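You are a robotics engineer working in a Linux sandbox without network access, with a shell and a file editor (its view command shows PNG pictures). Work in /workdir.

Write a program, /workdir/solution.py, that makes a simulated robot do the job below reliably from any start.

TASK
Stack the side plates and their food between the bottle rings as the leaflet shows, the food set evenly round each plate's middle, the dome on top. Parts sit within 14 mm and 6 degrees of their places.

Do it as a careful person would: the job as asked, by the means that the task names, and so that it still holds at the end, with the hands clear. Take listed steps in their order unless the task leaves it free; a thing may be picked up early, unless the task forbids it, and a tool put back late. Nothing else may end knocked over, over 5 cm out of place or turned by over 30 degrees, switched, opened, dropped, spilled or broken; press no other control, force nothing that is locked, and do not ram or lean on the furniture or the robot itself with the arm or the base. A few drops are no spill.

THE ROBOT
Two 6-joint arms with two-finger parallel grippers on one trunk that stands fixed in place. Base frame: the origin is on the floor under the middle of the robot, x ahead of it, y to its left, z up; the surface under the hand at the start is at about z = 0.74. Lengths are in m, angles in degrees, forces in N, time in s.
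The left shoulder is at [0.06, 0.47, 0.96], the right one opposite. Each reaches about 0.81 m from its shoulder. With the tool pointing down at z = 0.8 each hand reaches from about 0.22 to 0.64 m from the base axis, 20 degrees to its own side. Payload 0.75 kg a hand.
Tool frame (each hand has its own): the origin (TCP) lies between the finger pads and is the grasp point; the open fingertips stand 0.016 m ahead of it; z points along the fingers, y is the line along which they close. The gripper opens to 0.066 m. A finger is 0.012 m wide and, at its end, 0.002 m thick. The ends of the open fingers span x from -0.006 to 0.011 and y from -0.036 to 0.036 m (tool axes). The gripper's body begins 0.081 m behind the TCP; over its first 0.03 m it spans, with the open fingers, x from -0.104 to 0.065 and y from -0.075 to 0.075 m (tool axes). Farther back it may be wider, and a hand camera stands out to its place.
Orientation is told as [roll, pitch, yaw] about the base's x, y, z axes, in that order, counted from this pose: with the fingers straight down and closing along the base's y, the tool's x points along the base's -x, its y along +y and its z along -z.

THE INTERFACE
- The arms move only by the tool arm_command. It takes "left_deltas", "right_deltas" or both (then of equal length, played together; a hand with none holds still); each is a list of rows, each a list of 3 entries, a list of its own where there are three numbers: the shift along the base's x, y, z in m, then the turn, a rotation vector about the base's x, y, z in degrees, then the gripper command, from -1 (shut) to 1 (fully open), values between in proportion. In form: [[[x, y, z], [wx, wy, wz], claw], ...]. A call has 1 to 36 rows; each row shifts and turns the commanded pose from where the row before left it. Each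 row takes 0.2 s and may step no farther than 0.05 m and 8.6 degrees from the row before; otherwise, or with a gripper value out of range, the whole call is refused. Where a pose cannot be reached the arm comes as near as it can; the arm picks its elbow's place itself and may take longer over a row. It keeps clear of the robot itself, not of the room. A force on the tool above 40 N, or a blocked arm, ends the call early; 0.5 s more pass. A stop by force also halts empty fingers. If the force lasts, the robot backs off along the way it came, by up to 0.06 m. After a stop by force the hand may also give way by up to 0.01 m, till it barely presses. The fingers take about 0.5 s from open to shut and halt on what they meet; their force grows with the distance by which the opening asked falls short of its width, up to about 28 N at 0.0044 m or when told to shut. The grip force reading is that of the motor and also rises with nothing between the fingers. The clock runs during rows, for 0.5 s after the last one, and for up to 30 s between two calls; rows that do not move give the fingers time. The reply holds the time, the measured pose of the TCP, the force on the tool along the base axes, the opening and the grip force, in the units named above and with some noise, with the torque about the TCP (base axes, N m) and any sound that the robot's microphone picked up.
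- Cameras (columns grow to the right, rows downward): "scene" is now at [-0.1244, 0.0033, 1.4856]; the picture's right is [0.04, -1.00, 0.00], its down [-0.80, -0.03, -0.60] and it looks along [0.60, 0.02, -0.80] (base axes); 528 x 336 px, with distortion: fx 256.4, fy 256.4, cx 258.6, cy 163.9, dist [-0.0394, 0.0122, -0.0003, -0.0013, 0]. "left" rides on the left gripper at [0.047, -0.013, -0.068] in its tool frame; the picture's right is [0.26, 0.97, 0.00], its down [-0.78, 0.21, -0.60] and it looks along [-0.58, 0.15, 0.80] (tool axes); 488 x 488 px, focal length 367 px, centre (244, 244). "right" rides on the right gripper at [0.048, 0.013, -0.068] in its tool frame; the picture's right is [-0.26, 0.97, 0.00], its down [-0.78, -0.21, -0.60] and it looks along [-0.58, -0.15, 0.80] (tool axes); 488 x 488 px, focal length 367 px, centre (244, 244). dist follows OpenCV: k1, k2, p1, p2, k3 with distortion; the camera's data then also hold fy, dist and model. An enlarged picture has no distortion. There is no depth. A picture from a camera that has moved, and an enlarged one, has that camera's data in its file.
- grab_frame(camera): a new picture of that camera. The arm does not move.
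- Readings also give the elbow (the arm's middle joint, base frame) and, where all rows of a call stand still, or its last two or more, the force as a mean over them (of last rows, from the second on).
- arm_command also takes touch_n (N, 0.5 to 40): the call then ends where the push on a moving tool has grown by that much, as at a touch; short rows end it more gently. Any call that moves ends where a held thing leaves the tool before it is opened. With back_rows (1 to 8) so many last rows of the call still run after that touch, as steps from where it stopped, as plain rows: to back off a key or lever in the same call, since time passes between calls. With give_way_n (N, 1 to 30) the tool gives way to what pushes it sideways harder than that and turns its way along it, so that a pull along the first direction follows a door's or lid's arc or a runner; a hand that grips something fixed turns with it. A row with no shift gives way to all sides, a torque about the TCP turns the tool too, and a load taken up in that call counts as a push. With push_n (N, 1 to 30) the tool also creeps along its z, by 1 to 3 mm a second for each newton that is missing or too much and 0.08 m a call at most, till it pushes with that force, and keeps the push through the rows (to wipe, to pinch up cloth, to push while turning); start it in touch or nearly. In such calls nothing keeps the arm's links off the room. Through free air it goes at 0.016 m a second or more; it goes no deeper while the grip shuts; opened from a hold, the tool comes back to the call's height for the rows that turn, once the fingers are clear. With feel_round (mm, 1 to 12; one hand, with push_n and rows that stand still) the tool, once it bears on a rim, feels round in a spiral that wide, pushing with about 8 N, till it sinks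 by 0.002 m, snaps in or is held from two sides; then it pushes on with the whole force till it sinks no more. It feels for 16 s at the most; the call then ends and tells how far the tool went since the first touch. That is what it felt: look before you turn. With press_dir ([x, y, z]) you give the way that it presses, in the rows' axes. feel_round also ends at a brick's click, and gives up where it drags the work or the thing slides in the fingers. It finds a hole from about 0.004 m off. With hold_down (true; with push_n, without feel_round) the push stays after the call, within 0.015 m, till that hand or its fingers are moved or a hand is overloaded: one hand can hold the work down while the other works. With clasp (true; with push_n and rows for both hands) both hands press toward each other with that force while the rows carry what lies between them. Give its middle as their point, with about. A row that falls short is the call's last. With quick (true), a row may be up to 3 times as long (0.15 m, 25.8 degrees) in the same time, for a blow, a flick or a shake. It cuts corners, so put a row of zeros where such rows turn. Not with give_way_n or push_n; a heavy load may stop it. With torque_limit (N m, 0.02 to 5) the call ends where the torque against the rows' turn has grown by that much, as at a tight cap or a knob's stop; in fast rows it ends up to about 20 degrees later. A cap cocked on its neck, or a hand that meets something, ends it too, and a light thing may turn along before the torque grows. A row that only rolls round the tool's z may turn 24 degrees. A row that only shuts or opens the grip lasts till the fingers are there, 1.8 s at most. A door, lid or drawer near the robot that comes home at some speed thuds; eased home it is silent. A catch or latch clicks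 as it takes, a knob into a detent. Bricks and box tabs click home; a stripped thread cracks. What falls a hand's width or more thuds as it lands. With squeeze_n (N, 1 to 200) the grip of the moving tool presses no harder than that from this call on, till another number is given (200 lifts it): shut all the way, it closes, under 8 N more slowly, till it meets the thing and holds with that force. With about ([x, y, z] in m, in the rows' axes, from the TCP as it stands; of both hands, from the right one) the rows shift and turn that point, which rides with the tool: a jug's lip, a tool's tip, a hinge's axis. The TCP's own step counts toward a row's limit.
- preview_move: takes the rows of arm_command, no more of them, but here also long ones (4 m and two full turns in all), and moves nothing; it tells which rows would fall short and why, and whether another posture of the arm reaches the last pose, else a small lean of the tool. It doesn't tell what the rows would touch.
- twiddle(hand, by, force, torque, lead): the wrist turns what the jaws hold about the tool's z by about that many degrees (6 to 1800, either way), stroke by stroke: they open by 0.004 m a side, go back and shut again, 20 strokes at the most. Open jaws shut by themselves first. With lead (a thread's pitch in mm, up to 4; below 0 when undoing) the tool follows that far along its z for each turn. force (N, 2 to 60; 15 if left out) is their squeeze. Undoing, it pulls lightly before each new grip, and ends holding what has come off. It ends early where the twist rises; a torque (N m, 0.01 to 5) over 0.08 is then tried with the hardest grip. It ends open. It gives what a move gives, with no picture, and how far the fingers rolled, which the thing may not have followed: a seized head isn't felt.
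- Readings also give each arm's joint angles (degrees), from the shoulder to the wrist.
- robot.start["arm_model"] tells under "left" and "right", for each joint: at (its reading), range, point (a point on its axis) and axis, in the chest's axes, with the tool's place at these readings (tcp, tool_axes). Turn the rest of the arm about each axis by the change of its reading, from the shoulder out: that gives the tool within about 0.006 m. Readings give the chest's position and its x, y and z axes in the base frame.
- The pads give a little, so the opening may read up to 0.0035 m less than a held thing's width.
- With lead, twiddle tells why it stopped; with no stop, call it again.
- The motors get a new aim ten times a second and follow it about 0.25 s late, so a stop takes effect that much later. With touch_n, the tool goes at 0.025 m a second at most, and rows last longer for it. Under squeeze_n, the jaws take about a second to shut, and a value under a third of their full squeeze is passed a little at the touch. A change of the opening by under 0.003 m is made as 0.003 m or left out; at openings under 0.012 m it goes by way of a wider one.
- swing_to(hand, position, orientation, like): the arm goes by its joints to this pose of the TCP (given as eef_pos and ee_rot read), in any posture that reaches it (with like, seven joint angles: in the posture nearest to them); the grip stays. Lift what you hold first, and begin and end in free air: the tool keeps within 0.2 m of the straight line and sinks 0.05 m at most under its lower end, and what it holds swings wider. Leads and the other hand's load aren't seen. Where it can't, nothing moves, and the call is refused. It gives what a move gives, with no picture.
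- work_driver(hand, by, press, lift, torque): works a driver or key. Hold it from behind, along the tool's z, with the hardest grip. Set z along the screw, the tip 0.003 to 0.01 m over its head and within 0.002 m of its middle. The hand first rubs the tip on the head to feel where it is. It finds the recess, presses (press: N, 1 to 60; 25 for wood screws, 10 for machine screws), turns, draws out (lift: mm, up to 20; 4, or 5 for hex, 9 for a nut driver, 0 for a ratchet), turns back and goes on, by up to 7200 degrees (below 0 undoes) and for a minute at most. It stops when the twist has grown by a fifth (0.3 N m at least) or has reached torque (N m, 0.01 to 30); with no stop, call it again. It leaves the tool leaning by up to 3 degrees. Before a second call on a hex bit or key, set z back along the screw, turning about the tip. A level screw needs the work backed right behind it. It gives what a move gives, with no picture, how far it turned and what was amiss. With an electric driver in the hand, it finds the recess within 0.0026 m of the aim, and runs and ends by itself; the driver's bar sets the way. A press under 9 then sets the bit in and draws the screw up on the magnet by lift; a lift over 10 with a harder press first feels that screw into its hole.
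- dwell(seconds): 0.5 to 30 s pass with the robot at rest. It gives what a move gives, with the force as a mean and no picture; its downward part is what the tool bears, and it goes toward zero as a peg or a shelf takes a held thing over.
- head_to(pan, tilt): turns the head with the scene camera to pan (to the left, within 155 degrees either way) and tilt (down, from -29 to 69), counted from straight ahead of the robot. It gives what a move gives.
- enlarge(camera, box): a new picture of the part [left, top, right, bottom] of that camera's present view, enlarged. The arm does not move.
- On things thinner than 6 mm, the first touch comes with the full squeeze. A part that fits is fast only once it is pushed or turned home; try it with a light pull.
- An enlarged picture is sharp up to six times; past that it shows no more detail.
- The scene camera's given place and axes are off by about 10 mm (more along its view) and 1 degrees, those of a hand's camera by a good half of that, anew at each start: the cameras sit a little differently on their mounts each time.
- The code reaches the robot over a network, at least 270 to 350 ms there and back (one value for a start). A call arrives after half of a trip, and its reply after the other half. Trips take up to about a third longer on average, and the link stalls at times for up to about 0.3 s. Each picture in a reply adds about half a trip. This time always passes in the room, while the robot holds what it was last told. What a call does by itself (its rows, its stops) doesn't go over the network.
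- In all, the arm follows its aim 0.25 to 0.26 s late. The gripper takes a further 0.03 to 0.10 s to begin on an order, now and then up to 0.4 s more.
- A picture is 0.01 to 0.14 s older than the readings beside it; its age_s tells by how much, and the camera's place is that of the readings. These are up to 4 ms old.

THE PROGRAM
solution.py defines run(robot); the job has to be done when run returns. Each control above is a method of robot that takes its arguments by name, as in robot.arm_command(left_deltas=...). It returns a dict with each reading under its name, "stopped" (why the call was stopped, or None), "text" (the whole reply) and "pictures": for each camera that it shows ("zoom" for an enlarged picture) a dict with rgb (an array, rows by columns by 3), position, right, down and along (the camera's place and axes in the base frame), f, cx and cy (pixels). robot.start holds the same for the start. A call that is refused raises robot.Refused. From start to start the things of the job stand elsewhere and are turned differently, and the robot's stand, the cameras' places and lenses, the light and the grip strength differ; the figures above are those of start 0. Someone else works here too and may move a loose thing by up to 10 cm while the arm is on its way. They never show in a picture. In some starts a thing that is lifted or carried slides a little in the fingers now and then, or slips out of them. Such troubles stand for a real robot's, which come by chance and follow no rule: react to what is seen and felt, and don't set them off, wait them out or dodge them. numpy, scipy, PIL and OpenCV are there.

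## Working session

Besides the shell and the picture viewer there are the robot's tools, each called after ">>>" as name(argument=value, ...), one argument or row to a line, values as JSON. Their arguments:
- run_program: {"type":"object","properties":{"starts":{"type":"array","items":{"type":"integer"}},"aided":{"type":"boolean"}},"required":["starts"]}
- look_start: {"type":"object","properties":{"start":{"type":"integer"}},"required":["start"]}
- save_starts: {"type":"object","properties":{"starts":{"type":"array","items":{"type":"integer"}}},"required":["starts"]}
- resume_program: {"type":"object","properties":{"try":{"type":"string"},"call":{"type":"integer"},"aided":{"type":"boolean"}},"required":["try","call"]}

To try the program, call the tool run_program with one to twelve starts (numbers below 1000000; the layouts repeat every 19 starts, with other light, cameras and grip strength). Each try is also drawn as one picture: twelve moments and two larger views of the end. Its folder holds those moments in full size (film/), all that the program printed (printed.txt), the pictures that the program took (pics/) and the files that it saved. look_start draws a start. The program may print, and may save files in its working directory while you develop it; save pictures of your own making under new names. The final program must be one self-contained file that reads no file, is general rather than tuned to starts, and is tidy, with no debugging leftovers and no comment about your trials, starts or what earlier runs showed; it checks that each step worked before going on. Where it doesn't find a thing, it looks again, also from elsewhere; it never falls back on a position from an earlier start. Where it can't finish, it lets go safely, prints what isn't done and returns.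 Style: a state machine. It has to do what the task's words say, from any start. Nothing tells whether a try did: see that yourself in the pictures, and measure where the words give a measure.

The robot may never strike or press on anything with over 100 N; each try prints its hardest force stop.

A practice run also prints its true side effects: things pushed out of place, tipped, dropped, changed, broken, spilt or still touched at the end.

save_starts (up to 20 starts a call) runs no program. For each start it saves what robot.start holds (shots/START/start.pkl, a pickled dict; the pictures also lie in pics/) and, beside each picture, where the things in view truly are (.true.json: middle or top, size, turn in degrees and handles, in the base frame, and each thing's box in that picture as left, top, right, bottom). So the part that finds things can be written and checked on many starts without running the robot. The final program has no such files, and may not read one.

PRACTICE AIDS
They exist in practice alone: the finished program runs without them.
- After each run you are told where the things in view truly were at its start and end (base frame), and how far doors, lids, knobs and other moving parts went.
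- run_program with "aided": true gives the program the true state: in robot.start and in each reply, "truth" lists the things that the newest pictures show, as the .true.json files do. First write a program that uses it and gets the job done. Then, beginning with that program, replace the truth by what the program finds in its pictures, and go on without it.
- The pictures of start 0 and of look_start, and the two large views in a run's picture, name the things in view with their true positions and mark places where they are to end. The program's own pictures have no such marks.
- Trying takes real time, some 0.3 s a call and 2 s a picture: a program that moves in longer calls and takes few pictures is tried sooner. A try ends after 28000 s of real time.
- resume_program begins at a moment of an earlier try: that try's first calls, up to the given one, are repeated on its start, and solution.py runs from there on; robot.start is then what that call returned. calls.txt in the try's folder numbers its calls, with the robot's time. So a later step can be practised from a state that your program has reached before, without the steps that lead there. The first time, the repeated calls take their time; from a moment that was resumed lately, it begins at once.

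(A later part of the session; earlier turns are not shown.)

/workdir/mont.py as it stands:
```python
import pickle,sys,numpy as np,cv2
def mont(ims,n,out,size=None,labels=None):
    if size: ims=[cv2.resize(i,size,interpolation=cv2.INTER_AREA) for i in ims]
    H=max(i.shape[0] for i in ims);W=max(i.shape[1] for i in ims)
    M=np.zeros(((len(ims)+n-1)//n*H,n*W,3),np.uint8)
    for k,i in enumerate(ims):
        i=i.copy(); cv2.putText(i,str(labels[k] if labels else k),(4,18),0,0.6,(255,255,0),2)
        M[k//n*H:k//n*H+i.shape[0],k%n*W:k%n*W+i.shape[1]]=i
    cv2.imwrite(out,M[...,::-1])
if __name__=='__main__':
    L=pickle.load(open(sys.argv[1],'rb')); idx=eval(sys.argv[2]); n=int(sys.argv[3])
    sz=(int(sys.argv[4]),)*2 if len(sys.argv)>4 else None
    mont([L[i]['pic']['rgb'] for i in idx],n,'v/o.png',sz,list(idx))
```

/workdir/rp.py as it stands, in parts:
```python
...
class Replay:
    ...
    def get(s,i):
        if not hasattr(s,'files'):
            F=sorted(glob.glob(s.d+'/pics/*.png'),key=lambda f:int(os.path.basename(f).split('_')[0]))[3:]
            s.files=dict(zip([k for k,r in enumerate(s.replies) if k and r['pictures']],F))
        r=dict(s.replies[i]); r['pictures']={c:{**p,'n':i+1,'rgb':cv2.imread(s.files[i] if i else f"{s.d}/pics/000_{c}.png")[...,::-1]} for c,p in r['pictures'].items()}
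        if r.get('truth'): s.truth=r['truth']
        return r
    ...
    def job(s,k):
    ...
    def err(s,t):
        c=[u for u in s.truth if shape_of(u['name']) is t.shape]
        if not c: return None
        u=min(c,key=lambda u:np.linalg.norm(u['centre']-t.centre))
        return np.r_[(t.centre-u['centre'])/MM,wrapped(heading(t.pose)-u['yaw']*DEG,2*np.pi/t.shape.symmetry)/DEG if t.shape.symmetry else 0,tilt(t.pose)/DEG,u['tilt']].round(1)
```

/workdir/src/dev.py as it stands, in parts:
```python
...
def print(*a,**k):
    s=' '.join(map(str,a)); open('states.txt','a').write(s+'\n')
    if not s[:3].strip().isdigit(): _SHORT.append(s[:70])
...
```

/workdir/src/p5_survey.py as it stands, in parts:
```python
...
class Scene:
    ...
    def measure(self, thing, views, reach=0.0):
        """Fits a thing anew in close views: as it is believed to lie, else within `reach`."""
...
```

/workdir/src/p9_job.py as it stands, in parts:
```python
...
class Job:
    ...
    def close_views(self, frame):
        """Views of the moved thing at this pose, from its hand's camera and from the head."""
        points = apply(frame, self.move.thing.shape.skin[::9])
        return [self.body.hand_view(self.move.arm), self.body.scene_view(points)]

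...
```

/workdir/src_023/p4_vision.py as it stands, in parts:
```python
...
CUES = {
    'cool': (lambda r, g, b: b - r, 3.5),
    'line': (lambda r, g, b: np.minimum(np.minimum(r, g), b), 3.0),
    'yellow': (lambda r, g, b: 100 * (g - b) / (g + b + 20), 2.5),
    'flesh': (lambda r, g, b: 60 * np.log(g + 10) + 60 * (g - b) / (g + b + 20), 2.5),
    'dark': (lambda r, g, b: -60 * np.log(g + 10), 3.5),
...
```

```bash
cd /workdir; cat lib.py | head -20; python3 - <<'E'
from rp import *
from mont import mont
R=Replay('025_start118')
ims=[]
for k in (53,60,74):
    a,b=R.snaps[k]['call'],R.snaps[k+1]['call']
    for i in range(a,b):
        if R.replies[i]['pictures'] and len(ims)<2*(1+(53,60,74).index(k)):
            ims.append(list(R.get(i)['pictures'].values())[0]['rgb'])
mont(ims,2,'v/o.png',(400,330))
E
```

```text
"dev loader: the program's parts as one namespace, plus drawing and log helpers"
import glob,pickle,json,os,sys,time
for _f in sorted(glob.glob('/workdir/src/p*.py')): exec(compile(open(_f).read(),_f,'exec'))
from mont import mont
np.set_printoptions(precision=4,suppress=True,linewidth=190)
NAMES={'navy':NAVY,'pale blue':BLUE,'patterned':PATTERNED,'ring':RING,'dome':DOME,'apple':APPLE,'brownie':BROWNIE,'pepper':PEPPER,'board':BOARD}
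def shape_of(name):
    for k,v in NAMES.items():
        if k in name: return v
def true_things(truth):
    return [Thing(shape_of(t['name']),pose(t['centre'],rotation(Z*t['yaw']*DEG))) for t in truth if shape_of(t['name'])]
def full_truth(s):
    T={}
    for c in('scene','left','right'):
        for t in json.load(open(f'/workdir/shots/{s%19}/pics/000_{c}.true.json'))['things']: T[(t['name'],tuple(t['centre']))]=t
    return list(T.values())
def joints_of(arm,read):
    R=Rotation.from_euler('xyz',read[arm.name+'_ee_rot'],degrees=True).as_matrix()@DOWN
    return arm.solve(pose(read[arm.name+'_eef_pos'],R))
def hand_view(arm,l):
```

View /workdir/v/o.png

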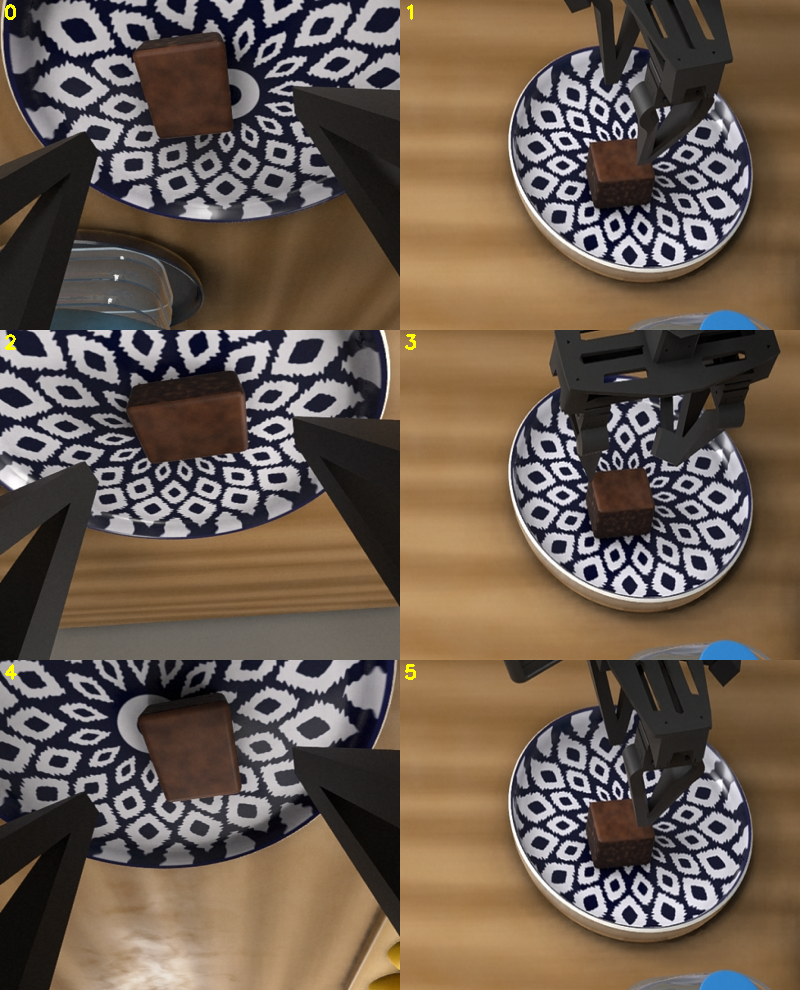

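```bash
cd /workdir; cat src/p4_vision.py
```

```text
# ---------------------------------------------------------------- fitting outlines to pictures

# Each cue turns colour into a value that is high on the thing, with the least edge that counts.
CUES = {
    'cool': (lambda r, g, b: b - r, 3.5),
    'line': (lambda r, g, b: np.minimum(np.minimum(r, g), b), 3.0),
    'yellow': (lambda r, g, b: 100 * (g - b) / (g + b + 20), 2.5),
    'flesh': (lambda r, g, b: 60 * np.log(g + 10) + 60 * (g - b) / (g + b + 20), 2.5),
    'dark': (lambda r, g, b: -60 * np.log(g + 10), 3.5),
    'red': (lambda r, g, b: 100 * (r - g) / (r + g + 20), 3.0),
    'brown': (lambda r, g, b: 200 * (r - g) / (r + g + 20) - 100 * (g - b) / (g + b + 20)
              - 30 * np.log(g + 10), 4.0),
    'light': (lambda r, g, b: 60 * np.log(g + 10), 1.5),
    'warm': (lambda r, g, b: 100 * (r - b) / (r + b + 20), 3.0),
}
RIM_WIDTH = 0.9 * MM
WAYS = 16


def camera_pose(picture):
    axes = np.column_stack([picture['right'], picture['down'], picture['along']])
    return pose(picture['position'], Rotation.from_matrix(axes).as_matrix())


class View:
    """A picture with the camera that took it. `offset` is this picture's own small error.

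    `clear` marks the pixels that are free of the arms; `screen` tells for each pixel below
    what height other things hide a point.
    """

    def __init__(self, picture, rig, joints=None):
        self.rgb = np.ascontiguousarray(picture['rgb'], np.uint8)
        self.focal = picture['f']
        self.middle = np.array([picture['cx'], picture['cy']]) - 0.5
        self.told = camera_pose(picture)
        self.rig = rig
        self.joints = joints
        if joints is not None:
            self.told = inverse(rig.reading(joints)) @ self.told
        self.offset = np.zeros(6)
        self.clear = np.ones(self.rgb.shape[:2], np.uint8)
        self.screen = np.zeros(self.rgb.shape[:2], np.float32)
        self.cache = {}
        self.refresh()

    def refresh(self):
        self.camera = nudged(self.rig.camera(self), self.offset)

    def jacobian(self, view):
        return twist_about(self.camera[:3, 3])

    def depth(self, points):
        return (points - self.camera[:3, 3]) @ self.camera[:3, 2]

    def project(self, points):
        local = (points - self.camera[:3, 3]) @ self.camera[:3, :3]
        return self.middle + self.focal * local[..., :2] / np.maximum(local[..., 2:], 0.01)

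    def on_level(self, pixels, z):
        """Where the rays through these pixels meet the level plane at height z."""
        rays = np.c_[(pixels - self.middle) / self.focal, np.ones(len(pixels))]
        rays = rays @ self.camera[:3, :3].T
        return self.camera[:3, 3] + rays * (z - self.camera[2, 3]) / rays[:, 2:]

    def cells(self, points):
        """The rows and columns in which points show, and which of the points do."""
        column, row = np.rint(self.project(points)).astype(int).T
        rows, columns = self.clear.shape
        inside = (row >= 0) & (row < rows) & (column >= 0) & (column < columns)
        return (row % rows, column % columns), inside & (self.depth(points) > 0.02)

    def sees(self, points):
        cells, inside = self.cells(points)
        return inside & (self.clear[cells] > 0) & (self.screen[cells] < points[:, 2])

    def behind(self, points, zoom):
        """The view as screened by the surfaces on which these points lie."""
        points = points[self.cells(points)[1]]
        points = points[points[:, 2].argsort()]
        screen = np.zeros_like(self.screen)
        screen[self.cells(points)[0]] = points[:, 2] - 3.5 * MM
        view = copy.copy(self)
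        view.screen = cv2.dilate(screen, np.ones((3 + 2 * round(1.5 * MM * zoom),) * 2, np.uint8))
        return view

    def zoom_at(self, point):
        """Pixels to the metre at this point."""
        return self.focal / max(self.depth(point), 0.06)

    def cover(self, mask, points, value, margin):
        """Paints the outline of a convex set of points, grown by `margin` pixels."""
        points = points[self.depth(points) > 0.008]
        if len(points) > 2:
            hull = cv2.convexHull(np.clip(self.project(points), -9e3, 9e3).astype(np.int32))
            cv2.fillConvexPoly(mask, hull, value)
            cv2.polylines(mask, [hull], True, value, 2 * margin + 1)

    def cue(self, name):
        return CUES[name][0](*(channel.astype(np.float32) for channel in cv2.split(self.rgb)))

    def features(self, name, zoom):
        """Slopes of a cue, or curvatures for thin lines, in % of its least edge."""
        blur = max(1.0, round(2 * zoom * (RIM_WIDTH if name == 'line' else 0.3 * MM)) / 2)
        if (name, blur) not in self.cache:
            image = cv2.GaussianBlur(self.cue(name), (0, 0), blur) / CUES[name][1]
            if name == 'line':
                orders, gain = [(2, 0), (1, 1), (0, 2)], -blur ** 2 / 4
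            else:
                orders, gain = [(1, 0), (0, 1)], np.sqrt(blur) / 8
            self.cache[name, blur] = np.dstack(
                [cv2.Sobel(image, cv2.CV_32F, *order, scale=100 * gain).astype(np.int16)
                 for order in orders])
        return self.cache[name, blur]

    def thick_edges(self, name, zoom, step):
        """For each way that an edge may face, how well one shows within half a step, in %."""
        radius = max(1, round(0.5 * step * zoom))
        if (name, radius, 'thick') not in self.cache:
            features = self.features(name, zoom).astype(np.float32)
            scale = 100 * self.clear / np.hypot(np.linalg.norm(features, axis=2), 150)
            layers = []
            for angle in np.arange(WAYS) * 2 * np.pi / WAYS:
                weights = weights_across(features, np.array([[np.cos(angle), np.sin(angle)]]))
                layer = cv2.dilate((features @ weights[0] * scale).astype(np.float32),
                                   np.ones((2 * radius + 1,) * 2, np.uint8))
                layer -= cv2.blur(layer, (10 * radius + 1,) * 2)
                layers.append(np.pad(layer[1:-1, 1:-1], 1).clip(-100, 100).astype(np.int8))
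            self.cache[name, radius, 'thick'] = np.array(layers)
        return self.cache[name, radius, 'thick']


def sample(image, pixels, border=None):
    """The image's values at an array of pixels; `border` is the value outside it."""
    grid = pixels.astype(np.float32).reshape(len(pixels), -1, 2)
    mode = cv2.BORDER_REPLICATE if border is None else cv2.BORDER_CONSTANT
    values = cv2.remap(image, grid, None, cv2.INTER_LINEAR, None, mode, border or 0)
    return values.reshape(pixels.shape[:-1] + image.shape[2:])


def facing(view, points, normals):
    return (unit(view.camera[:3, 3] - points) * normals).sum(1)


def silhouette(view, hull, frame):
    """A convex body's edge as cue, points and tangents, with that of cut faces apart."""
    corners = apply(frame, hull.points)
    order = cv2.convexHull(view.project(corners).astype(np.float32), clockwise=True,
                           returnPoints=False).ravel()
    order = np.r_[order, order[0]]
    points, segments = spaced(corners[order], 3 * MM)
    sides = np.diff(corners[order], axis=0)[segments]
    if hull.peel is None:
        return [(hull.cue, points, sides)]
    hidden = facing(view, corners[order], hull.peel[order] @ frame[:3, :3].T) < -0.15
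    cut = hidden[segments] | hidden[segments + 1] | (np.linalg.norm(sides, axis=1) > 0.02)
    return [(hull.cue, points[~cut], sides[~cut]), ('flesh', points[cut], sides[cut])]


def outline(view, shape, frame):
    """The outline in parts: cue, points, and their normals in the picture, toward the thing."""
    parts = silhouette(view, shape.hull, frame) if shape.hull else []
    for curve in shape.rims:
        points, shown = apply(frame, curve.points), np.ones(len(curve.points), bool)
        for normals in curve.normals:
            shown &= facing(view, points, normals @ frame[:3, :3].T) > 0.1
        parts.append((curve.cue, points[shown], curve.tangents[shown] @ frame[:3, :3].T))
    return [(cue, points, unit(view.project(points + unit(tangents) * 1e-4)
                               - view.project(points))[:, ::-1] * [1, -1])
            for cue, points, tangents in parts if len(points)]


def weights_across(features, normals):
    """The weights that give the features' response along each of these normals."""
    nx, ny = normals.T
    weights = normals if features.shape[-1] == 2 else np.c_[nx * nx, 2 * nx * ny, ny * ny]
    return weights.astype(np.float32)


class Edges:
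    """The picture's edge strength along the normals of a thing's outline in one view."""

    def __init__(self, view, thing, blur):
        self.total = self.count = 0
        strengths, slopes = [], []
        zoom = view.zoom_at(thing.centre)
        self.width = max(1.5, blur * zoom)
        self.steps = span(2.5 * self.width + 2, 0.7).astype(np.float32)
        for cue, points, normals in outline(view, thing.shape, thing.pose):
            self.total += len(points)
            seen = view.sees(points)
            if not seen.any():
                continue
            points, normals = points[seen], normals[seen]
            pixels = view.project(points)
            track = pixels[:, None] + self.steps[:, None] * normals[:, None]
            features = sample(view.features(cue, zoom), track) / np.float32(100)
            strength = np.einsum('psk,pk->ps', features, weights_across(features, normals))
            shown = sample(view.clear, track, 0) * (sample(view.screen, track) < points[:, 2:])
            strengths.append(np.clip(strength, 0, 7) * shown)
            local = np.c_[normals * view.focal, -((pixels - view.middle) * normals).sum(1)]
            push = local @ view.camera[:3, :3].T / view.depth(points)[:, None]
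            slopes.append(np.c_[push, np.cross(points, push)])
        if strengths:
            self.strength, self.slope = np.vstack(strengths), np.vstack(slopes)
            self.count = len(self.slope)

    def match(self, twist):
        """For each point, how surely an edge lies near it after this twist, and where."""
        gap = (self.steps - (self.slope @ twist)[:, None]) / self.width
        weight = self.strength ** 2 * np.exp(-0.5 * gap ** 2)
        peak, miss = weight.max(1), gap[np.arange(self.count), weight.argmax(1)]
        trust = peak / (peak + 1) * np.exp(-0.25 * miss ** 2)
        return trust, weight @ self.steps / (weight.sum(1) + 1e-9)

    def normal_equations(self, twist):
        trust, shift = self.match(twist)
        weighted = self.slope.T * trust / self.width ** 2
        return weighted @ self.slope, weighted @ shift


def blurs(widest):
    """The shrinking search widths of a fit that starts about this far off."""
    return list(np.geomspace(widest, 0.8 * MM, 2 + int(2 * np.log2(widest / MM)))) + [0.8 * MM]


def adjust(pairs, spreads, widest):
    """Moves things and cameras till the outlines lie on the edges in each (view, thing) pair.

    `spreads` maps whatever may move to how far its offset is expected to stray from zero.
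    """
    ends = np.cumsum([len(spread) for spread in spreads.values()])
    slots = {owner: slice(end - len(spreads[owner]), end) for owner, end in zip(spreads, ends)}
    prior = np.concatenate(list(spreads.values())) ** -2.0
    views = list(dict.fromkeys(view for view, _ in pairs))
    for blur in blurs(widest):
        rigs = {view: view.rig.jacobian(view) for view in views if view.rig in slots}
        terms = []
        for view, thing in pairs:
            edges = Edges(view, thing, blur)
            if edges.count:
                chain = np.zeros((6, len(prior)))
                if thing in slots:
                    chain[:, slots[thing]] = thing.jacobian(view)
                if view in slots:
                    chain[:, slots[view]] = -view.jacobian(view)
                if view in rigs:
                    chain[:, slots[view.rig]] = -rigs[view]
                terms.append((edges, chain))
        pull = -prior * np.concatenate([owner.offset for owner in slots])
        step = np.zeros(len(prior))
        for _ in range(3):
            matrix, vector = np.diag(prior), pull.copy()
            for edges, chain in terms:
                a, b = edges.normal_equations(chain @ step)
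                matrix += chain.T @ a @ chain
                vector += chain.T @ b
            step = np.linalg.solve(matrix, vector)
        for owner, slot in slots.items():
            owner.offset = owner.offset + step[slot]
        for view in views:
            if view in slots or view in rigs:
                view.refresh()


def agreement(views, thing):
    """The share of the visible outline that lies on edges, and the share that is visible."""
    found = count = visible = 0.0
    for view in views:
        edges = Edges(view, thing, 1.0 * MM)
        if edges.count:
            found += edges.match(np.zeros(6))[0].sum()
            count += edges.count
            visible = max(visible, edges.count / edges.total)
    return found / (count + 2), visible


def sweep(view, placed, shifts, step):
    """How well the outlines of these (shape, pose) pairs lie on edges after each shift."""
    score, count = np.zeros(len(shifts), np.float32), 1
    rows, columns = view.clear.shape
    shifts = (shifts @ view.camera[:3, :3]).T.astype(np.float32)
    middle = (view.middle + 0.5).astype(np.float32)
    for shape, frame in placed:
        zoom = view.zoom_at(frame[:3, 3])
        for cue, points, normals in outline(view, shape, frame):
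            count += len(points)
            edges = view.thick_edges(cue, zoom, step)
            ways = np.rint(np.arctan2(normals[:, 1], normals[:, 0]) * WAYS / (2 * np.pi)) % WAYS
            local = apply(inverse(view.camera), points).astype(np.float32)
            batches = 1 + len(local) * len(score) // 100000
            for part in np.array_split(np.arange(len(local)), batches):
                x, y, z = local[part].T[..., None] + shifts[:, None]
                scale = view.focal / np.maximum(z, 0.01)
                column = (x * scale + middle[0]).clip(0, columns - 1).astype(np.int32)
                row = (y * scale + middle[1]).clip(0, rows - 1).astype(np.int32)
                way = ways[part, None].astype(np.int32)
                score += edges.take((way * rows + row) * columns + column).sum(0)
    return score / (100 * count)
```

```bash
cd /workdir; cat src/p5_survey.py
```

```text
# ---------------------------------------------------------------- finding things

CELL = 2 * MM
MAP_CORNER = np.array([0.0, -1.1])
MAP_SHAPE = (560, 1100)
FLOOR, WALL = 0.0, 2.0
SURE = {NAVY: 0.5, BLUE: 0.55, PATTERNED: 0.5, RING: 0.65, DOME: 0.62, BOARD: 0.45,
        APPLE: 0.5, BROWNIE: 0.58, PEPPER: 0.6}
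LEVEL = np.r_[0.03, 0.03, 0.3 * MM, 0.1 * DEG, 0.1 * DEG, 20 * DEG]
NUDGED = np.r_[3 * MM, 3 * MM, 0.5 * MM, 0.1 * DEG, 0.1 * DEG, 3 * DEG]
LOOSE = np.r_[0.03, 0.03, 4 * MM, 15 * DEG, 15 * DEG, 20 * DEG]
VIEW_SLACK = np.r_[[0.5 * MM] * 3, [0.07 * DEG] * 3]
ROUGH_SLACK = np.r_[[2 * MM] * 3, [0.3 * DEG] * 3]


def cell_centres():
    return (np.dstack(np.indices(MAP_SHAPE)) + 0.5) * CELL + MAP_CORNER


def trunk_heights():
    """A map of the robot's own trunk and shoulders, with some room to spare."""
    places = np.abs(cell_centres())
    heights = np.where((places < TRUNK_CORNER[:2]).all(-1), TRUNK_CORNER[2], FLOOR)
    heights[np.linalg.norm(places - SHOULDER[:2], axis=-1) < 0.125] = SHOULDER[2] + 0.09
    return heights.astype(np.float32)


class Ground:
    """A map of how high the robot's trunk, the table and whatever stands on it reach."""

    def __init__(self, heights):
        self.grown = {0: heights}

    @staticmethod
    def cells(points):
        """The index of each point's cell in the flattened map."""
        row, column = (((points[..., axis] - MAP_CORNER[axis]) / CELL).astype(np.int32)
                       .clip(0, MAP_SHAPE[axis] - 1) for axis in (0, 1))
        return row * MAP_SHAPE[1] + column

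    def bearing(self, things):
        heights = self.grown[0].copy()
        for thing in things:
            skin = thing.skin()
            np.maximum.at(heights.reshape(-1), self.cells(skin), skin[:, 2])
        return Ground(cv2.morphologyEx(heights, cv2.MORPH_CLOSE, np.ones((2, 2), np.uint8)))

    def height(self, points, margin=0):
        """The greatest height within `margin` of each point."""
        cells = round(margin / CELL)
        if cells not in self.grown:
            disc = cv2.getStructuringElement(cv2.MORPH_ELLIPSE, (2 * cells + 1,) * 2)
            self.grown[cells] = cv2.dilate(self.grown[0], disc)
        return self.grown[cells].take(self.cells(points))

    def on_table(self, points):
        under = self.height(points)
        return (FLOOR < under) & (under < WALL) & (points[..., 0] > TRUNK_CORNER[0])

    def blanketed(self):
        """The ground with room left for any of the things to stand anywhere."""
        return Ground(np.maximum(self.grown[0], np.float32(TABLE_Z + 2 * DOME.rest)))

    def gap(self, points, margin):
        return (points[..., 2] - self.height(points, margin)).min(-1, initial=np.inf)

    def landings(self, shape, axes, places):
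        """The places, at the heights where a thing with these axes meets the ground there."""
        skin = shape.skin[::len(shape.skin) // (40 if shape in FOOD else 150)] @ axes.T
        under = self.height(places[:, None] + skin * [0.85, 0.85, 0], 0 if shape in FOOD else CELL)
        return np.c_[places[:, :2], (under - skin[:, 2]).max(1)]

    def supports(self, shape, frame):
        """The heights on which a level thing might lie here, the likeliest first."""
        under = self.height(apply(frame, shape.skin[::7]))
        heights = []
        shares = [50, 20, 80] if shape in FOOD else [99, 50]
        for z in np.percentile(under, shares, method='nearest'):
            if FLOOR < z < WALL and all(abs(z - other) > 3 * MM for other in heights):
                heights.append(z)
        return heights or [TABLE_Z]


def top_view(pictures, head, cell=1.25 * MM):
    """Joins pictures of the scene camera into one that looks straight down from its place."""
    position = np.asarray(pictures[0]['position'])
    near, far, side = 0.14, 1.1, 1.05
    size = round((far - near) / cell), round(2 * side / cell)
    view = View({'rgb': np.zeros(size + (3,), np.uint8), 'f': (position[2] - TABLE_Z) / cell,
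                 'cx': (side - position[1]) / cell, 'cy': (far - position[0]) / cell,
                 'position': position, 'right': -Y, 'down': -X, 'along': -Z}, head)
    corners = square_grid(0.3, 0.3)[[0, 2, 6, 8]] + [0.5, 0, TABLE_Z]
    view.clear[:] = 0
    for picture in pictures:
        part = View(picture, head)
        warp = cv2.getPerspectiveTransform(np.float32(part.project(corners)),
                                           np.float32(view.project(corners)))
        seen = cv2.warpPerspective(np.pad(part.clear[2:-2, 2:-2], 2), warp, size[::-1]) > 0
        view.rgb[seen] = cv2.warpPerspective(part.rgb, warp, size[::-1])[seen]
        view.clear[seen] = 1
    view.rgb[view.clear == 0] = np.median(view.rgb[view.clear > 0], axis=0)
    return view


def table_colour(view, cue):
    """The value of a cue on the bare table, taken from the region in front of the robot."""
    points = square_grid(0.2, 0.01, X, 3 * Y) + [0.52, 0, TABLE_Z]
    pixels = view.project(points[view.sees(points)])
    return np.median(sample(view.cue(cue), pixels) if len(pixels) > 50 else view.cue(cue))


def map_table(view, things=None):
    """The fixed ground: the table's top, with what lies beside and behind it counted as a wall.

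    Given the things that are known, any other large one on the table is a wall too.
    """
    places = cell_centres()
    pixels = view.project(np.dstack([places, np.full(MAP_SHAPE, TABLE_Z)]))
    warmth = cv2.GaussianBlur(view.cue('warm'), (0, 0), 2)
    wood, grey = table_colour(view, 'warm'), np.percentile(warmth[view.clear > 0], 15)
    bare = ((warmth > grey + 0.45 * (wood - grey)) & (view.clear > 0)).astype(np.uint8)
    patches = cv2.morphologyEx(sample(bare, pixels, 0), cv2.MORPH_OPEN, np.ones((5, 5)))
    _, labels, stats, _ = cv2.connectedComponentsWithStats(patches)
    wooden = places[labels == 1 + stats[1:, cv2.CC_STAT_AREA].argmax()][::7]
    turns = [rotation(yaw * Z)[:2, :2] for yaw in span(25 * DEG, 0.25 * DEG)]
    boxes = [(axes, *np.percentile(wooden @ axes, [1, 99.7], axis=0)) for axes in turns]
    axes, low, high = min(boxes, key=lambda box: np.prod(box[2] - box[1]))
    local = places @ axes
    lane = (local < high).all(-1) & (local[..., 1] > low[1])
    top = lane & (local[..., 0] > low[0])
    heights = np.select([top, lane | (np.abs(places) < 0.5).all(-1)], [TABLE_Z, FLOOR], WALL)
    if things:
        for thing in things:
            view.cover(bare, thing.skin(5), 1, 10)
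        foreign = np.uint8(top & (sample(bare, pixels, 0) == 0))
        count, labels = cv2.connectedComponents(
            cv2.morphologyEx(foreign, cv2.MORPH_OPEN, np.ones((35, 35))))
        glare = sample(view.rgb, pixels).max(-1) > 230
        for patch in (labels == label for label in range(1, count)):
            if glare[patch].mean() < 0.8:
                heights[patch] = WALL
    return Ground(np.maximum(np.float32(heights), trunk_heights()))


def turns_of(shape, step):
    if not shape.symmetry:
        return [0.0]
    period = 2 * np.pi / shape.symmetry
    return np.linspace(0, period, round(period / step), endpoint=False)


def attitudes(shape, steep):
    """The axes with which a thing may lie: on any side, or leaning gently or else steeply."""
    ways = dict.fromkeys(range(34, 90, 13), 24) if steep else {9: 8, 21: 8}
    leans = [angle * DEG * rotation(way * 2 * np.pi / count * Z) @ X
             for angle, count in ways.items() for way in range(count) if shape not in FOOD]
    yaws = [rotation(yaw * Z) for yaw in turns_of(shape, (15 if steep else 10) * DEG)]
    return ([yaw @ rotation(topple) for topple in (0 * X, *shape.topples) for yaw in yaws]
            + [rotation(lean) @ yaw for lean in leans for yaw in yaws])


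def topple_of(shape, frame):
    """The turn from upright to the way of lying that this pose is nearest to."""
    return max((0 * X, *shape.topples, *shape.lookalikes),
               key=lambda topple: frame[2, :3] @ rotation(topple)[2])


def lying_flat(shape, frame):
    """The nearest axes with which the thing lies flat."""
    up = frame[:3, :3] @ rotation(topple_of(shape, frame))[2]
    return rotation(unit(np.cross(up, Z)) * np.arccos(np.clip(up[2], -1, 1))) @ frame[:3, :3]


def is_toppled(thing):
    return topple_of(thing.shape, thing.pose).any()


def is_propped(thing):
    """Whether a large thing leans so steeply that its foot may reach in under its prop."""
    return thing.shape not in FOOD and tilt(thing.pose) > 25 * DEG


def laid(shape, place, axes, support):
    """The pose at this place in which a thing with these axes reaches down to `support`."""
    return pose([place[0], place[1], support - (shape.skin @ axes[2]).min()], axes)


def level_pose(shape, place, yaw, support):
    return laid(shape, place, rotation(yaw * Z), support)


def warm_share(views, thing):
    """How much of a piece shows in a warm colour, as all the food does."""
    points, warm = apply(thing.pose, 0.6 * thing.shape.skin[::40]), [[True]]
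    for view in views:
        colours = view.rgb[view.cells(points[view.sees(points)])[0]].astype(float)
        warm.append(CUES['warm'][0](*colours.T) > 8)
    return np.concatenate(warm).mean()


def judge(views, thing):
    thing.score, thing.visible = agreement(views, thing)
    if thing.shape in FOOD:
        thing.score *= min(1, warm_share(views, thing) / 0.7)


def fitted(shape, frame, views, spread, widest=5 * MM, pivot=None):
    thing = Thing(shape, frame, pivot)
    adjust([(view, thing) for view in views], {thing: spread}, widest)
    thing.place(thing.pose)
    judge(views, thing)
    return thing


def reconciled(views, thing):
    """The views, each with its camera set a little aside so as to agree with the thing."""
    views = [copy.copy(view) for view in views]
    adjust([(view, thing) for view in views], dict.fromkeys(views, ROUGH_SLACK), 3 * MM)
    return views


def crust_on_top(views, frame):
    """From -1 to 1, how surely a brownie so posed has smooth crust above and coarse crumb below."""
    along, across = np.meshgrid(span(18.5 * MM, 0.5 * MM), span(13 * MM, 0.5 * MM))
    votes = []
    for view, side in itertools.product(views, (1, -1)):
        face = apply(frame, np.outer(along, X) + np.outer(across, Y) + side * BROWNIE.rest * Z)
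        frontal = facing(view, face, side * frame[:3, 2]).mean()
        if frontal > 0.35 and view.sees(face).mean() > 0.98:
            patch = sample(np.float32(view.rgb), view.project(face).reshape(*along.shape, 2))
            shade = np.log(patch[..., 0] + patch[..., 1] + 10)
            grain = cv2.GaussianBlur(shade, (0, 0), 1.5) - cv2.GaussianBlur(shade, (0, 0), 4)
            votes.append(side * (min(3.6, 6.2 * frontal) - 150 * np.median(np.abs(grain))))
    return np.clip(votes or [0], -1, 1).mean()


def likelier_twin(fit, before, views):
    """Of the poses with one outline, the one that is right way up and less turned from before."""
    def likelihood(frame):
        right_way_up = crust_on_top(views, frame) if fit.shape is BROWNIE else frame[2, 2]
        return right_way_up + (frame * before)[:3, :3].sum() / 8

    twins = [fit.pose] if fit.shape.twin is None else [fit.pose, fit.pose @ fit.shape.twin]
    return max(twins, key=likelihood)


def enough_shows(shape, share):
    return share > (0.5 if shape in FOOD else 0.25)


def is_sure(thing):
    return thing.score > SURE[thing.shape] and enough_shows(thing.shape, thing.visible)


def distance(thing, other):
    return np.linalg.norm(thing.centre - other.centre)


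def displacement(thing, other):
    """How far apart the rims of two fits of a thing lie."""
    twist = twist_between(thing.pose, other.pose)
    spin = np.linalg.norm(twist[3:] * [1, 1, thing.shape.symmetry > 0])
    return np.hypot(np.linalg.norm(twist[:3]), spin * thing.shape.radius)


def best_rest(shape, frame, views, ground):
    """The best fit near this pose that rests on the ground: flat, unless plainly askew."""
    def weighed(start, spread):
        thing = fitted(shape, start, views, spread)
        skin = apply(thing.pose, shape.skin[::3] * [0.88, 0.88, 1])
        lowest, gap = skin[:, 2].min(), ground.gap(skin, 0)
        overhang = lowest - ground.height(thing.centre, 2 * MM) > 4 * MM
        if is_propped(thing):
            gap = np.clip(0, gap - 0.1 * thing.shape.radius, lowest - TABLE_Z)
        thing.merit = (thing.score * min(1, 0.5 + thing.visible) - 0.05 * is_toppled(thing)
                       - 0.03 * np.clip(abs(gap) / MM - 2.5, 0, 10)
                       - (0.07 if spread is LOOSE else 0.15 * (overhang and shape in FOOD)))
        return thing

    fits = [weighed(laid(shape, frame[:3, 3], lying_flat(shape, frame), z), LEVEL)
            for z in ground.supports(shape, frame)]
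    starts = [max(fits, key=lambda thing: thing.merit).pose, frame]
    for axis in (X, -X, Y, -Y) * (shape in FOOD):
        start = nudged(starts[0], np.r_[0 * X, rotation(heading(frame) * Z) @ axis * 20 * DEG])
        gap = ground.gap(apply(start, shape.skin[::3]), 0)
        starts.append(shifted(start, -Z * np.clip(gap, -0.015, 0.015)))
    return max(fits + [weighed(start, LOOSE) for start in starts], key=lambda thing: thing.merit)


def is_apart(places, things):
    gaps = [np.linalg.norm(places - thing.centre, axis=-1) - 1.7 * thing.shape.rest
            for thing in things]
    return np.min(gaps + [np.ones(places.shape[:-1])], 0) > 0


def locate(shape, centre, views, ground, reach, known, steep=False):
    """The best fit within `reach` of a point, however the thing lies, but not on a known one.

    With `steep`, it is also sought propped up against something.
    """
    tile, step = (0.025, 2.5 * MM) if shape in FOOD else (0.05, (8 if steep else 5) * MM)
    middles = square_grid(reach, 2 * tile) + centre
    guesses = []
    for middle, axes in itertools.product(middles, attitudes(shape, steep)):
        places = ground.landings(shape, axes, square_grid(tile, step) + middle)
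        start = pose(np.r_[middle[:2], places[:, 2].min().clip(TABLE_Z, 1)], axes)
        scores = is_apart(places, known) * sum(
            sweep(view, [(shape, start)], places - start[:3, 3], 1.3 * step) for view in views)
        guesses.append((scores.max(), pose(places[scores.argmax()], axes)))
    guesses.sort(key=lambda guess: -guess[0])
    fits = [fitted(shape, start, views, LOOSE, 2 * step) for _, start in guesses[:6 * len(views)]]
    fits.sort(key=lambda thing: -thing.score * is_apart(thing.centre, known))
    rests = [best_rest(shape, start, views, ground)
             for start in [guesses[0][1]] + [thing.pose for thing in fits[:len(views)]]]
    return best_apart(rests, known)


def best_apart(fits, known):
    """The best of these fits; one that coincides with a known thing counts for nothing."""
    for fit in fits:
        if not is_apart(fit.centre, known):
            fit.score = fit.merit = 0.0
    return max(fits, key=lambda fit: fit.merit)


def screened(view, things, subject):
    """The view as these things screen the subject. Food does not show through clear walls."""
    skins = [thing.skin()[(thing.shape.skin[:, 2] > thing.shape.opaque) | (subject.shape in FOOD)]
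             for thing in things]
    return view.behind(np.vstack(skins + [np.zeros((0, 3))]), view.zoom_at(subject.centre))


def plate_likeness(view, frame):
    """How much a plate looks like each kind, by the colours on the outer part of its floor."""
    floor = np.vstack([circle(radius, -0.004) for radius in (0.066, 0.072, 0.078)])
    pixels = view.project(apply(frame, floor))
    red, green, blue = sample(view.rgb, pixels).T + 1.0
    dim, middle, bright = np.percentile(green, [15, 50, 85])
    coolness = np.median((blue - red) / (blue + red))
    return {NAVY: 0, BLUE: min(coolness / 0.17, middle / 75) - 1,
            PATTERNED: np.log(bright / (1.8 * dim + 10))}


def name_plates(view, plates, kinds):
    """Gives each plate the one of these kinds that suits it best."""
    likeness = [plate_likeness(view, plate.pose) for plate in plates]
    best = max(itertools.permutations(kinds, len(plates)),
               key=lambda order: sum(each[kind] for each, kind in zip(likeness, order)))
    for plate, kind in zip(plates, best):
        plate.shape = kind
    return plates


def find_outlines(view, shape, ground, known, count):
    """The likeliest `count` plates, rings, domes or boards on the table that are not yet known."""
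    places = square_grid(0.9, 6 * MM) + 0.5 * X
    places = places[ground.on_table(places) & view.sees(places + TABLE_Z * Z)]
    for thing in known:
        places = places[np.linalg.norm(places[:, :2] - thing.centre[:2], axis=1) > 0.05]
    if not len(places):
        return []
    yaws = turns_of(shape, 0.6 * DEG / shape.radius)
    starts = [level_pose(shape, 0 * X, yaw, TABLE_Z) for yaw in yaws]
    scores = np.array([sweep(view, [(shape, start)], places, 7 * MM) for start in starts])
    found = []
    for _ in range(count + 3):
        which, where = np.unravel_index(scores.argmax(), scores.shape)
        start = level_pose(shape, places[where], yaws[which], TABLE_Z)
        found.append(best_rest(shape, start, [view], ground))
        scores[:, np.linalg.norm(places - places[where], axis=1) < 0.06] = -1
    return likeliest(found, count)


def likeliest(things, count):
    things = [thing for thing in things if thing.merit > 0.6 * SURE[thing.shape]]
    return sorted(things, key=lambda thing: -thing.merit)[:count]


def food_likeness(view, shape):
    """A map of how much the colours about each pixel look like this food."""
    yellow, red, brown = (cv2.GaussianBlur(view.cue(cue), (0, 0), 1) - table_colour(view, cue)
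                          for cue in ('yellow', 'red', 'brown'))
    likeness = {APPLE: 2 * yellow * (red < 12), PEPPER: red - 15,
                BROWNIE: np.minimum(brown, 40) * (red > -5) * (red < 18)}[shape]
    return np.maximum(likeness, 0).astype(np.float32)


def find_food(view, shape, ground, known, count):
    """The likeliest `count` pieces of a food that are not yet known."""
    likeness, found = food_likeness(view, shape) * view.clear, []
    zoom = view.focal / (view.camera[2, 3] - TABLE_Z)
    for _ in range(count + 8):
        pieces = known + [thing for thing in found if is_sure(thing)]
        for thing in pieces:
            view.cover(likeness, thing.skin(5), 0, 2)
        _, peak, _, pixel = cv2.minMaxLoc(cv2.GaussianBlur(likeness, (0, 0), 7 * MM * zoom))
        if peak < 7 or len(pieces) == len(known) + count:
            break
        cv2.circle(likeness, pixel, int(0.022 * zoom), 0, -1)
        ray = np.vstack([view.on_level(np.array([pixel]), z)
                         for z in TABLE_Z + np.arange(0.2, 0.013, -2 * MM)])
        under = ground.height(ray)
        place = ray[np.argmax(np.r_[((ray[:, 2] < under + 0.016) & (under < WALL))[:-1], True])]
        if ground.on_table(place):
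            views = [screened(view, pieces, Thing(shape, pose(place)))]
            found.append(locate(shape, place, views, ground, 0, known + found))
    return likeliest(found, count)


STOCK = {**dict.fromkeys(PLATES, 1), RING: 2, DOME: 1, BOARD: 1, APPLE: 3, BROWNIE: 2, PEPPER: 2}


def reach_toward(thing, point):
    """How near the thing comes to a point, as seen from above."""
    return np.linalg.norm(thing.skin(3)[:, :2] - point[:2], axis=1).min()


def bears(plate, thing):
    skin = apply(inverse(plate.pose), thing.skin(3))
    return (plate.shape in PLATES and skin[:, 2].min() > -8 * MM
            and np.linalg.norm(skin[:, :2].mean(0)) < plate.shape.radius)


class Scene:
    """What is believed to stand where. `mirages` were found once, but not there from near."""

    def __init__(self):
        self.table = None
        self.things = []
        self.mirages = []

    def of(self, shape):
        return [thing for thing in self.things if thing.shape is shape]

    def missing(self, shape):
        return STOCK[shape] - len(self.of(shape))

    def lacking(self):
        return [shape for shape in STOCK if shape is not BOARD and self.missing(shape)]

    def besides(self, *things):
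        return [other for other in self.things if other not in things]

    def doubtful(self):
        return [thing for thing in self.things if thing.doubtful]

    def ground(self, *without):
        return self.table.bearing(self.besides(*without))

    def under(self, thing):
        return self.table.bearing([other for other in self.besides(thing) if other.shape is BOARD
                                   or other.centre[2] < thing.centre[2] - 4 * MM])

    def views_of(self, thing, views):
        return [screened(view, self.besides(thing), thing) for view in views]

    def shows(self, thing, views):
        """The share of the thing's outline that the best of these views would show."""
        return agreement(self.views_of(thing, views), thing)[1]

    def measure(self, thing, views, reach=0.0):
        """Fits a thing anew in close views: as it is believed to lie, else within `reach`."""
        views, ground = self.views_of(thing, views), self.under(thing)
        alike = [other for other in self.besides(thing) if not other.doubtful
                 and (other.shape is thing.shape or {other.shape, thing.shape} <= {*PLATES})]
        fits = [best_rest(thing.shape, thing.pose, views, ground)]
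        fits[0].merit += 0.02
        if best_apart(fits, alike).merit < (0.82 if reach else 0.62):
            fits.append(locate(thing.shape, thing.centre, views, ground, reach, alike))
        if best_apart(fits, alike).merit < 0.65 and reach and thing.shape not in FOOD:
            fits.append(locate(thing.shape, thing.centre, views, self.table, reach, alike, True))
        fit = best_apart(fits, alike)
        if fit.score > 0.4:
            judge(reconciled(views, fit), fit)
        thing.score, thing.seen_close, thing.doubtful = fit.score, is_sure(fit), not is_sure(fit)
        if is_sure(fit):
            thing.usual_misfit *= displacement(thing, fit) < 5 * MM
            thing.place(likelier_twin(fit, thing.pose, views))
        thing.last_sighted = None
        return is_sure(fit)

    def check(self, view, *without):
        """Casts doubt on each thing that no longer shows where it is believed to be."""
        for thing in self.besides(*without, *self.of(BOARD)):
            fit = fitted(thing.shape, thing.pose, self.views_of(thing, [view]), NUDGED, 4 * MM)
            misfit = max(displacement(thing, fit) / (6 * MM),
                         (1 - fit.score) / (1 - 0.8 * SURE[thing.shape]))
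            if enough_shows(thing.shape, fit.visible) and misfit > max(1, thing.usual_misfit + 0.3):
                thing.doubtful, thing.usual_misfit = True, misfit
            elif thing.shape in PLATES and fit.score > 0.7 and fit.visible > 0.85:
                self.follow_creep(thing, fit.centre)

    def follow_creep(self, plate, sighted):
        """Shifts a plate, and what it bears, as far as it has crept since its last sighting."""
        if plate.last_sighted is not None:
            creep = (sighted - plate.last_sighted) * [1, 1, 0]
            for thing in [plate] + [other for other in self.besides(plate) if bears(plate, other)]:
                thing.place(shifted(thing.pose, creep))
                thing.last_sighted = None
        plate.last_sighted = sighted

    def discover(self, view):
        """Searches a view for all that is missing, and gives what it has found."""
        count = len(self.things)
        kinds = [shape for shape in PLATES if self.missing(shape)]
        if kinds:
            known = self.things + self.mirages
            plates = find_outlines(view, NAVY, self.ground(), known, len(kinds))
            self.things += name_plates(view, plates, kinds)
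        for shape in [RING, DOME, BOARD] + FOOD:
            if self.missing(shape):
                find = find_food if shape in FOOD else find_outlines
                known = [thing for thing in self.things + self.mirages
                         if shape not in FOOD or thing.shape in FOOD]
                view.cache.clear()
                self.things += find(view, shape, self.ground(), known, self.missing(shape))
        view.cache.clear()
        self.things = [thing for thing in self.things if thing.shape is not BOARD or is_sure(thing)]
        return self.things[count:]
```

```bash
cd /workdir; cat t_all.py; cat > t_bn.py <<'E'
from rp import *
import multiprocessing as mp
def one(a):
    d,k=a; out=[]
    for f in (0,1):
        if f: CUES['brown']=(lambda r,g,b: 200*(r-g)/(r+g+20)-100*np.abs(g-b)/(g+b+20)-30*np.log(g+10),4.0)
        else: CUES['brown']=(lambda r,g,b: 200*(r-g)/(r+g+20)-100*(g-b)/(g+b+20)-30*np.log(g+10),4.0)
        R=Replay(d); j=R.job(k); t=j.move.thing
        try:
            v=j.close_views(t.pose); j.scene.measure(t,v); out.append((round(t.score,2),R.err(t)))
        except Exception as e: out.append(repr(e))
    return d,k,R.snaps[k]['state'],out
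C=[]
for d in ('025_start118','025_start110','025_start111','025_start114'):
    R=Replay(d)
    for k,s in enumerate(R.snaps):
        if s['state'] in('approach','check') and s['move'] and 'brow' in s['things'][s['move']['thing']][0]: C.append((d,k))
with mp.Pool(4) as p:
    for r in p.imap(one,C): print(*r[:3],*r[3])
E
nproc; time python3 t_bn.py
```

```text
from t_right import *
for s in range(int(sys.argv[1]),19,2):
    job=mk(s); job.scene.table=Ground(np.maximum(job.scene.table.grown[0],trunk_heights())); t0=time.time()
    out=play(job); print(s,'%.0fs'%(time.time()-t0),len(out),' '.join(out),job.trouble,flush=True)
2
025_start118 43 approach (np.float64(0.87), array([1.6, 0.1, 0. , 0.1, 0. , 0. ])) (np.float64(0.87), array([1.6, 0.1, 0. , 0.1, 0. , 0. ]))
025_start118 53 approach (np.float64(0.55), array([ 2.3, -1.3, -0.2,  6.5,  0. ,  0. ])) (np.float64(0.78), array([ 2. , -0.1,  0.4, -0.2,  0. ,  0. ]))
025_start118 60 approach (np.float64(0.51), array([ 2.5, -1.2, -0.2,  5. ,  0. ,  0. ])) (np.float64(0.74), array([ 1.8, -0.8,  0.2,  0.2,  0. ,  0. ]))
025_start118 67 approach (np.float64(0.51), array([ 2.4, -0.6, -0.1, -0.2,  0. ,  0. ])) (np.float64(0.76), array([ 1.5, -0.6,  0.5, -0.5,  0. ,  0. ]))
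025_start118 74 approach (np.float64(0.62), array([ 2.2, -1.1,  0.1, -0.3,  0. ,  0. ])) (np.float64(0.78), array([ 2.2, -0.9,  0.2, -0.6,  0. ,  0. ]))
025_start118 84 approach (np.float64(0.8), array([ 1.4,  0.5, -0.6, -0.8, 22.1, 23. ])) (np.float64(0.8), array([ 1.4,  0.5, -0.6, -0.8, 22.1, 23. ]))
025_start118 89 check (np.float64(0.92), array([ 0.5, -0.2,  0.7, -0.5,  0. ,  0. ])) (np.float64(0.93), array([ 0.5, -0.2,  0.7, -0.6,  0. ,  0. ]))
025_start118 92 approach (np.float64(0.67), array([ 3.3,  1.1, -0.3, -0.7, 87.1, 80. ])) (np.float64(0.75), array([ 2.3,  2.4, -0.3,  0.7, 90.3, 80. ]))
025_start118 98 check (np.float64(0.77), array([1.9, 0.3, 0. , 0.2, 0. , 0. ])) (np.float64(0.77), array([1.9, 0.3, 0. , 0.2, 0. , 0. ]))
025_start118 101 approach (np.float64(0.8), array([1.8, 0.4, 0.1, 0.1, 0. , 0. ])) (np.float64(0.8), array([1.8, 0.4, 0.1, 0.1, 0. , 0. ]))
025_start118 106 check (np.float64(0.88), array([ 0.8, -0.7,  0.7, -0.3,  0. ,  0. ])) (np.float64(0.9), array([ 0.8, -0.7,  0.7, -0.4,  0. ,  0. ]))
025_start110 43 approach (np.float64(0.88), array([ 2.4, -3.4, -0. ,  0.1,  0. ,  0. ])) (np.float64(0.88), array([ 2.4, -3.4, -0. ,  0.1,  0. ,  0. ]))
025_start110 53 approach (np.float64(0.78), array([ 3.3, -3.7,  0. ,  0.1,  0. ,  0. ])) (np.float64(0.78), array([ 3.3, -3.7,  0. ,  0.1,  0. ,  0. ]))
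025_start110 59 approach (np.float64(0.83), array([ 3.5, -3.7,  0.1,  0.1,  0. ,  0. ])) (np.float64(0.83), array([ 3.5, -3.7,  0.1,  0.1,  0. ,  0. ]))
025_start110 72 approach (np.float64(0.85), array([ 2.7, -3.4,  0.2,  0.6, 90. , 90. ])) (np.float64(0.85), array([ 2.7, -3.4,  0.2,  0.6, 90. , 90. ]))
025_start110 77 check (np.float64(0.78), array([ 2.8, -3.9, -0.1, -0.3,  0. ,  0. ])) (np.float64(0.78), array([ 2.8, -3.9, -0.1, -0.3,  0. ,  0. ]))
025_start110 80 approach (np.float64(0.84), array([ 2.6, -3.2,  0.3, -0.1,  0. ,  0. ])) (np.float64(0.84), array([ 2.6, -3.2,  0.3, -0.1,  0. ,  0. ]))
025_start110 85 check (np.float64(0.92), array([ 2.9, -3.6,  1. ,  0.4,  0. ,  0. ])) (np.float64(0.94), array([ 2.9, -3.6,  1. ,  0.4,  0. ,  0. ]))
025_start110 88 approach (np.float64(0.8), array([  2.8,  -0.2,  -0.6,  -0.1, 180. , 180. ])) (np.float64(0.8), array([  2.8,  -0.2,  -0.6,  -0.1, 180. , 180. ]))
025_start110 93 check (np.float64(0.74), array([ 2. , -1.2, -0.5,  0.8, 90. , 90. ])) (np.float64(0.74), array([ 2. , -1.2, -0.5,  0.8, 90. , 90. ]))
025_start110 96 approach (np.float64(0.8), array([ 2.3, -0.9, -0.5, -0.7, 90. , 90. ])) (np.float64(0.8), array([ 2.3, -0.9, -0.5, -0.8, 90. , 90. ]))
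025_start110 101 check (np.float64(0.78), array([ 2.7,  0.5, -0.3,  0.1,  0. ,  0. ])) (np.float64(0.78), array([ 2.7,  0.5, -0.3,  0.1,  0. ,  0. ]))
025_start110 104 approach (np.float64(0.76), array([ 2.3,  0.4, -0.1, -0.2,  0. ,  0. ])) (np.float64(0.76), array([ 2.3,  0.4, -0.1, -0.2,  0. ,  0. ]))
025_start110 109 check (np.float64(0.78), array([ 2.5, -1.4, -0.5, -0.5,  0. ,  0. ])) (np.float64(0.78), array([ 2.5, -1.4, -0.5, -0.5,  0. ,  0. ]))
025_start110 112 approach (np.float64(0.85), array([ 2.9, -3.6, -0.1, -0.3,  0. ,  0. ])) (np.float64(0.85), array([ 2.9, -3.6, -0.1, -0.3,  0. ,  0. ]))
025_start110 117 check (np.float64(0.81), array([ 4. , -4.3,  0.9, -0.3,  0. ,  0. ])) (np.float64(0.82), array([ 4.1, -4.3,  0.9, -0.3,  0. ,  0. ]))
025_start111 45 approach (np.float64(0.83), array([-0.6, -3.2, -0.1, -1.1,  0. ,  0. ])) (np.float64(0.83), array([-0.6, -3.2, -0.1, -1.1,  0. ,  0. ]))
025_start111 55 approach (np.float64(0.83), array([-2.4, -3.5, -0.1, -0.7,  0. ,  0. ])) (np.float64(0.83), array([-2.4, -3.5, -0.1, -0.7,  0. ,  0. ]))
025_start111 65 approach (np.float64(0.58), array([-5.4, -5.2, -0.1, -0.4,  0. ,  0. ])) (np.float64(0.58), array([-5.4, -5.2, -0.1, -0.4,  0. ,  0. ]))
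025_start111 70 check (np.float64(0.91), array([-6.6, -6.5,  0.1, -0. ,  0. ,  0. ])) (np.float64(0.92), array([-6.6, -6.5,  0.1,  0. ,  0. ,  0. ]))
025_start111 73 approach (np.float64(0.83), array([-1. , -2.7, -0.1, -0.9, 90. , 90. ])) (np.float64(0.83), array([-1. , -2.7, -0.1, -0.9, 90. , 90. ]))
025_start111 78 check (np.float64(0.77), array([-1.8, -6.3, -0.3, -1.6,  0. ,  0. ])) (np.float64(0.77), array([-1.8, -6.3, -0.3, -1.6,  0. ,  0. ]))
025_start111 81 approach (np.float64(0.78), array([-2.7, -5.7, -0. , -1. ,  0. ,  0. ])) (np.float64(0.78), array([-2.7, -5.7, -0. , -1. ,  0. ,  0. ]))
025_start111 86 check (np.float64(0.84), array([-6.7, -5.7,  0.3, -0.9,  0. ,  0. ])) (np.float64(0.86), array([-6.7, -5.7,  0.3, -0.9,  0. ,  0. ]))
025_start114 35 approach (np.float64(0.81), array([ 0.9,  1.7, -0.8, -0.2, 22.2, 18. ])) (np.float64(0.81), array([ 0.9,  1.7, -0.8, -0.2, 22.2, 18. ]))
025_start114 45 approach (np.float64(0.77), array([-0.2,  3.1, -0.3, -1.2, 21. , 20. ])) (np.float64(0.77), array([-0.2,  3.1, -0.3, -1.2, 21. , 20. ]))
025_start114 55 approach (np.float64(0.84), array([-0.1,  2.5, -0.1,  0.1,  0. ,  0. ])) (np.float64(0.84), array([-0.1,  2.5, -0.1,  0.1,  0. ,  0. ]))
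025_start114 60 check (np.float64(0.89), array([ 1. ,  1.4,  0.7, -0.6,  0. ,  0. ])) (np.float64(0.9), array([ 1. ,  1.4,  0.7, -0.6,  0. ,  0. ]))
025_start114 63 approach (np.float64(0.82), array([ -0.9,   2.2,   0.5,   0.6, 180. , 180. ])) (np.float64(0.82), array([ -0.9,   2.2,   0.5,   0.6, 180. , 180. ]))
025_start114 69 approach (np.float64(0.83), array([ -0.8,   2.4,   0.5,   0.6, 180. , 180. ])) (np.float64(0.83), array([ -0.8,   2.4,   0.5,   0.6, 180. , 180. ]))
025_start114 74 check (np.float64(0.85), array([ 0.2,  2.6, -0.3,  2. , 90. , 90. ])) (np.float64(0.85), array([ 0.2,  2.6, -0.3,  2.1, 90. , 90. ]))
025_start114 77 approach (np.float64(0.8), array([ 0.3,  1.9,  0.1, -0.6, 90. , 90. ])) (np.float64(0.8), array([ 0.3,  1.9,  0.1, -0.6, 90. , 90. ]))
025_start114 82 check (np.float64(0.79), array([ 1.1,  2. , -0.5,  0. ,  0. ,  0. ])) (np.float64(0.79), array([ 1.1,  2. , -0.5,  0. ,  0. ,  0. ]))
025_start114 85 approach (np.float64(0.81), array([0.5, 2.9, 0.1, 0.7, 0. , 0. ])) (np.float64(0.81), array([0.5, 2.9, 0.1, 0.7, 0. , 0. ]))
025_start114 90 check (np.float64(0.85), array([0.4, 1.7, 0.5, 0.1, 0. , 0. ])) (np.float64(0.86), array([0.4, 1.7, 0.6, 0.1, 0. , 0. ]))
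real	0m25.804s
user	0m48.349s
sys	0m1.699s
```

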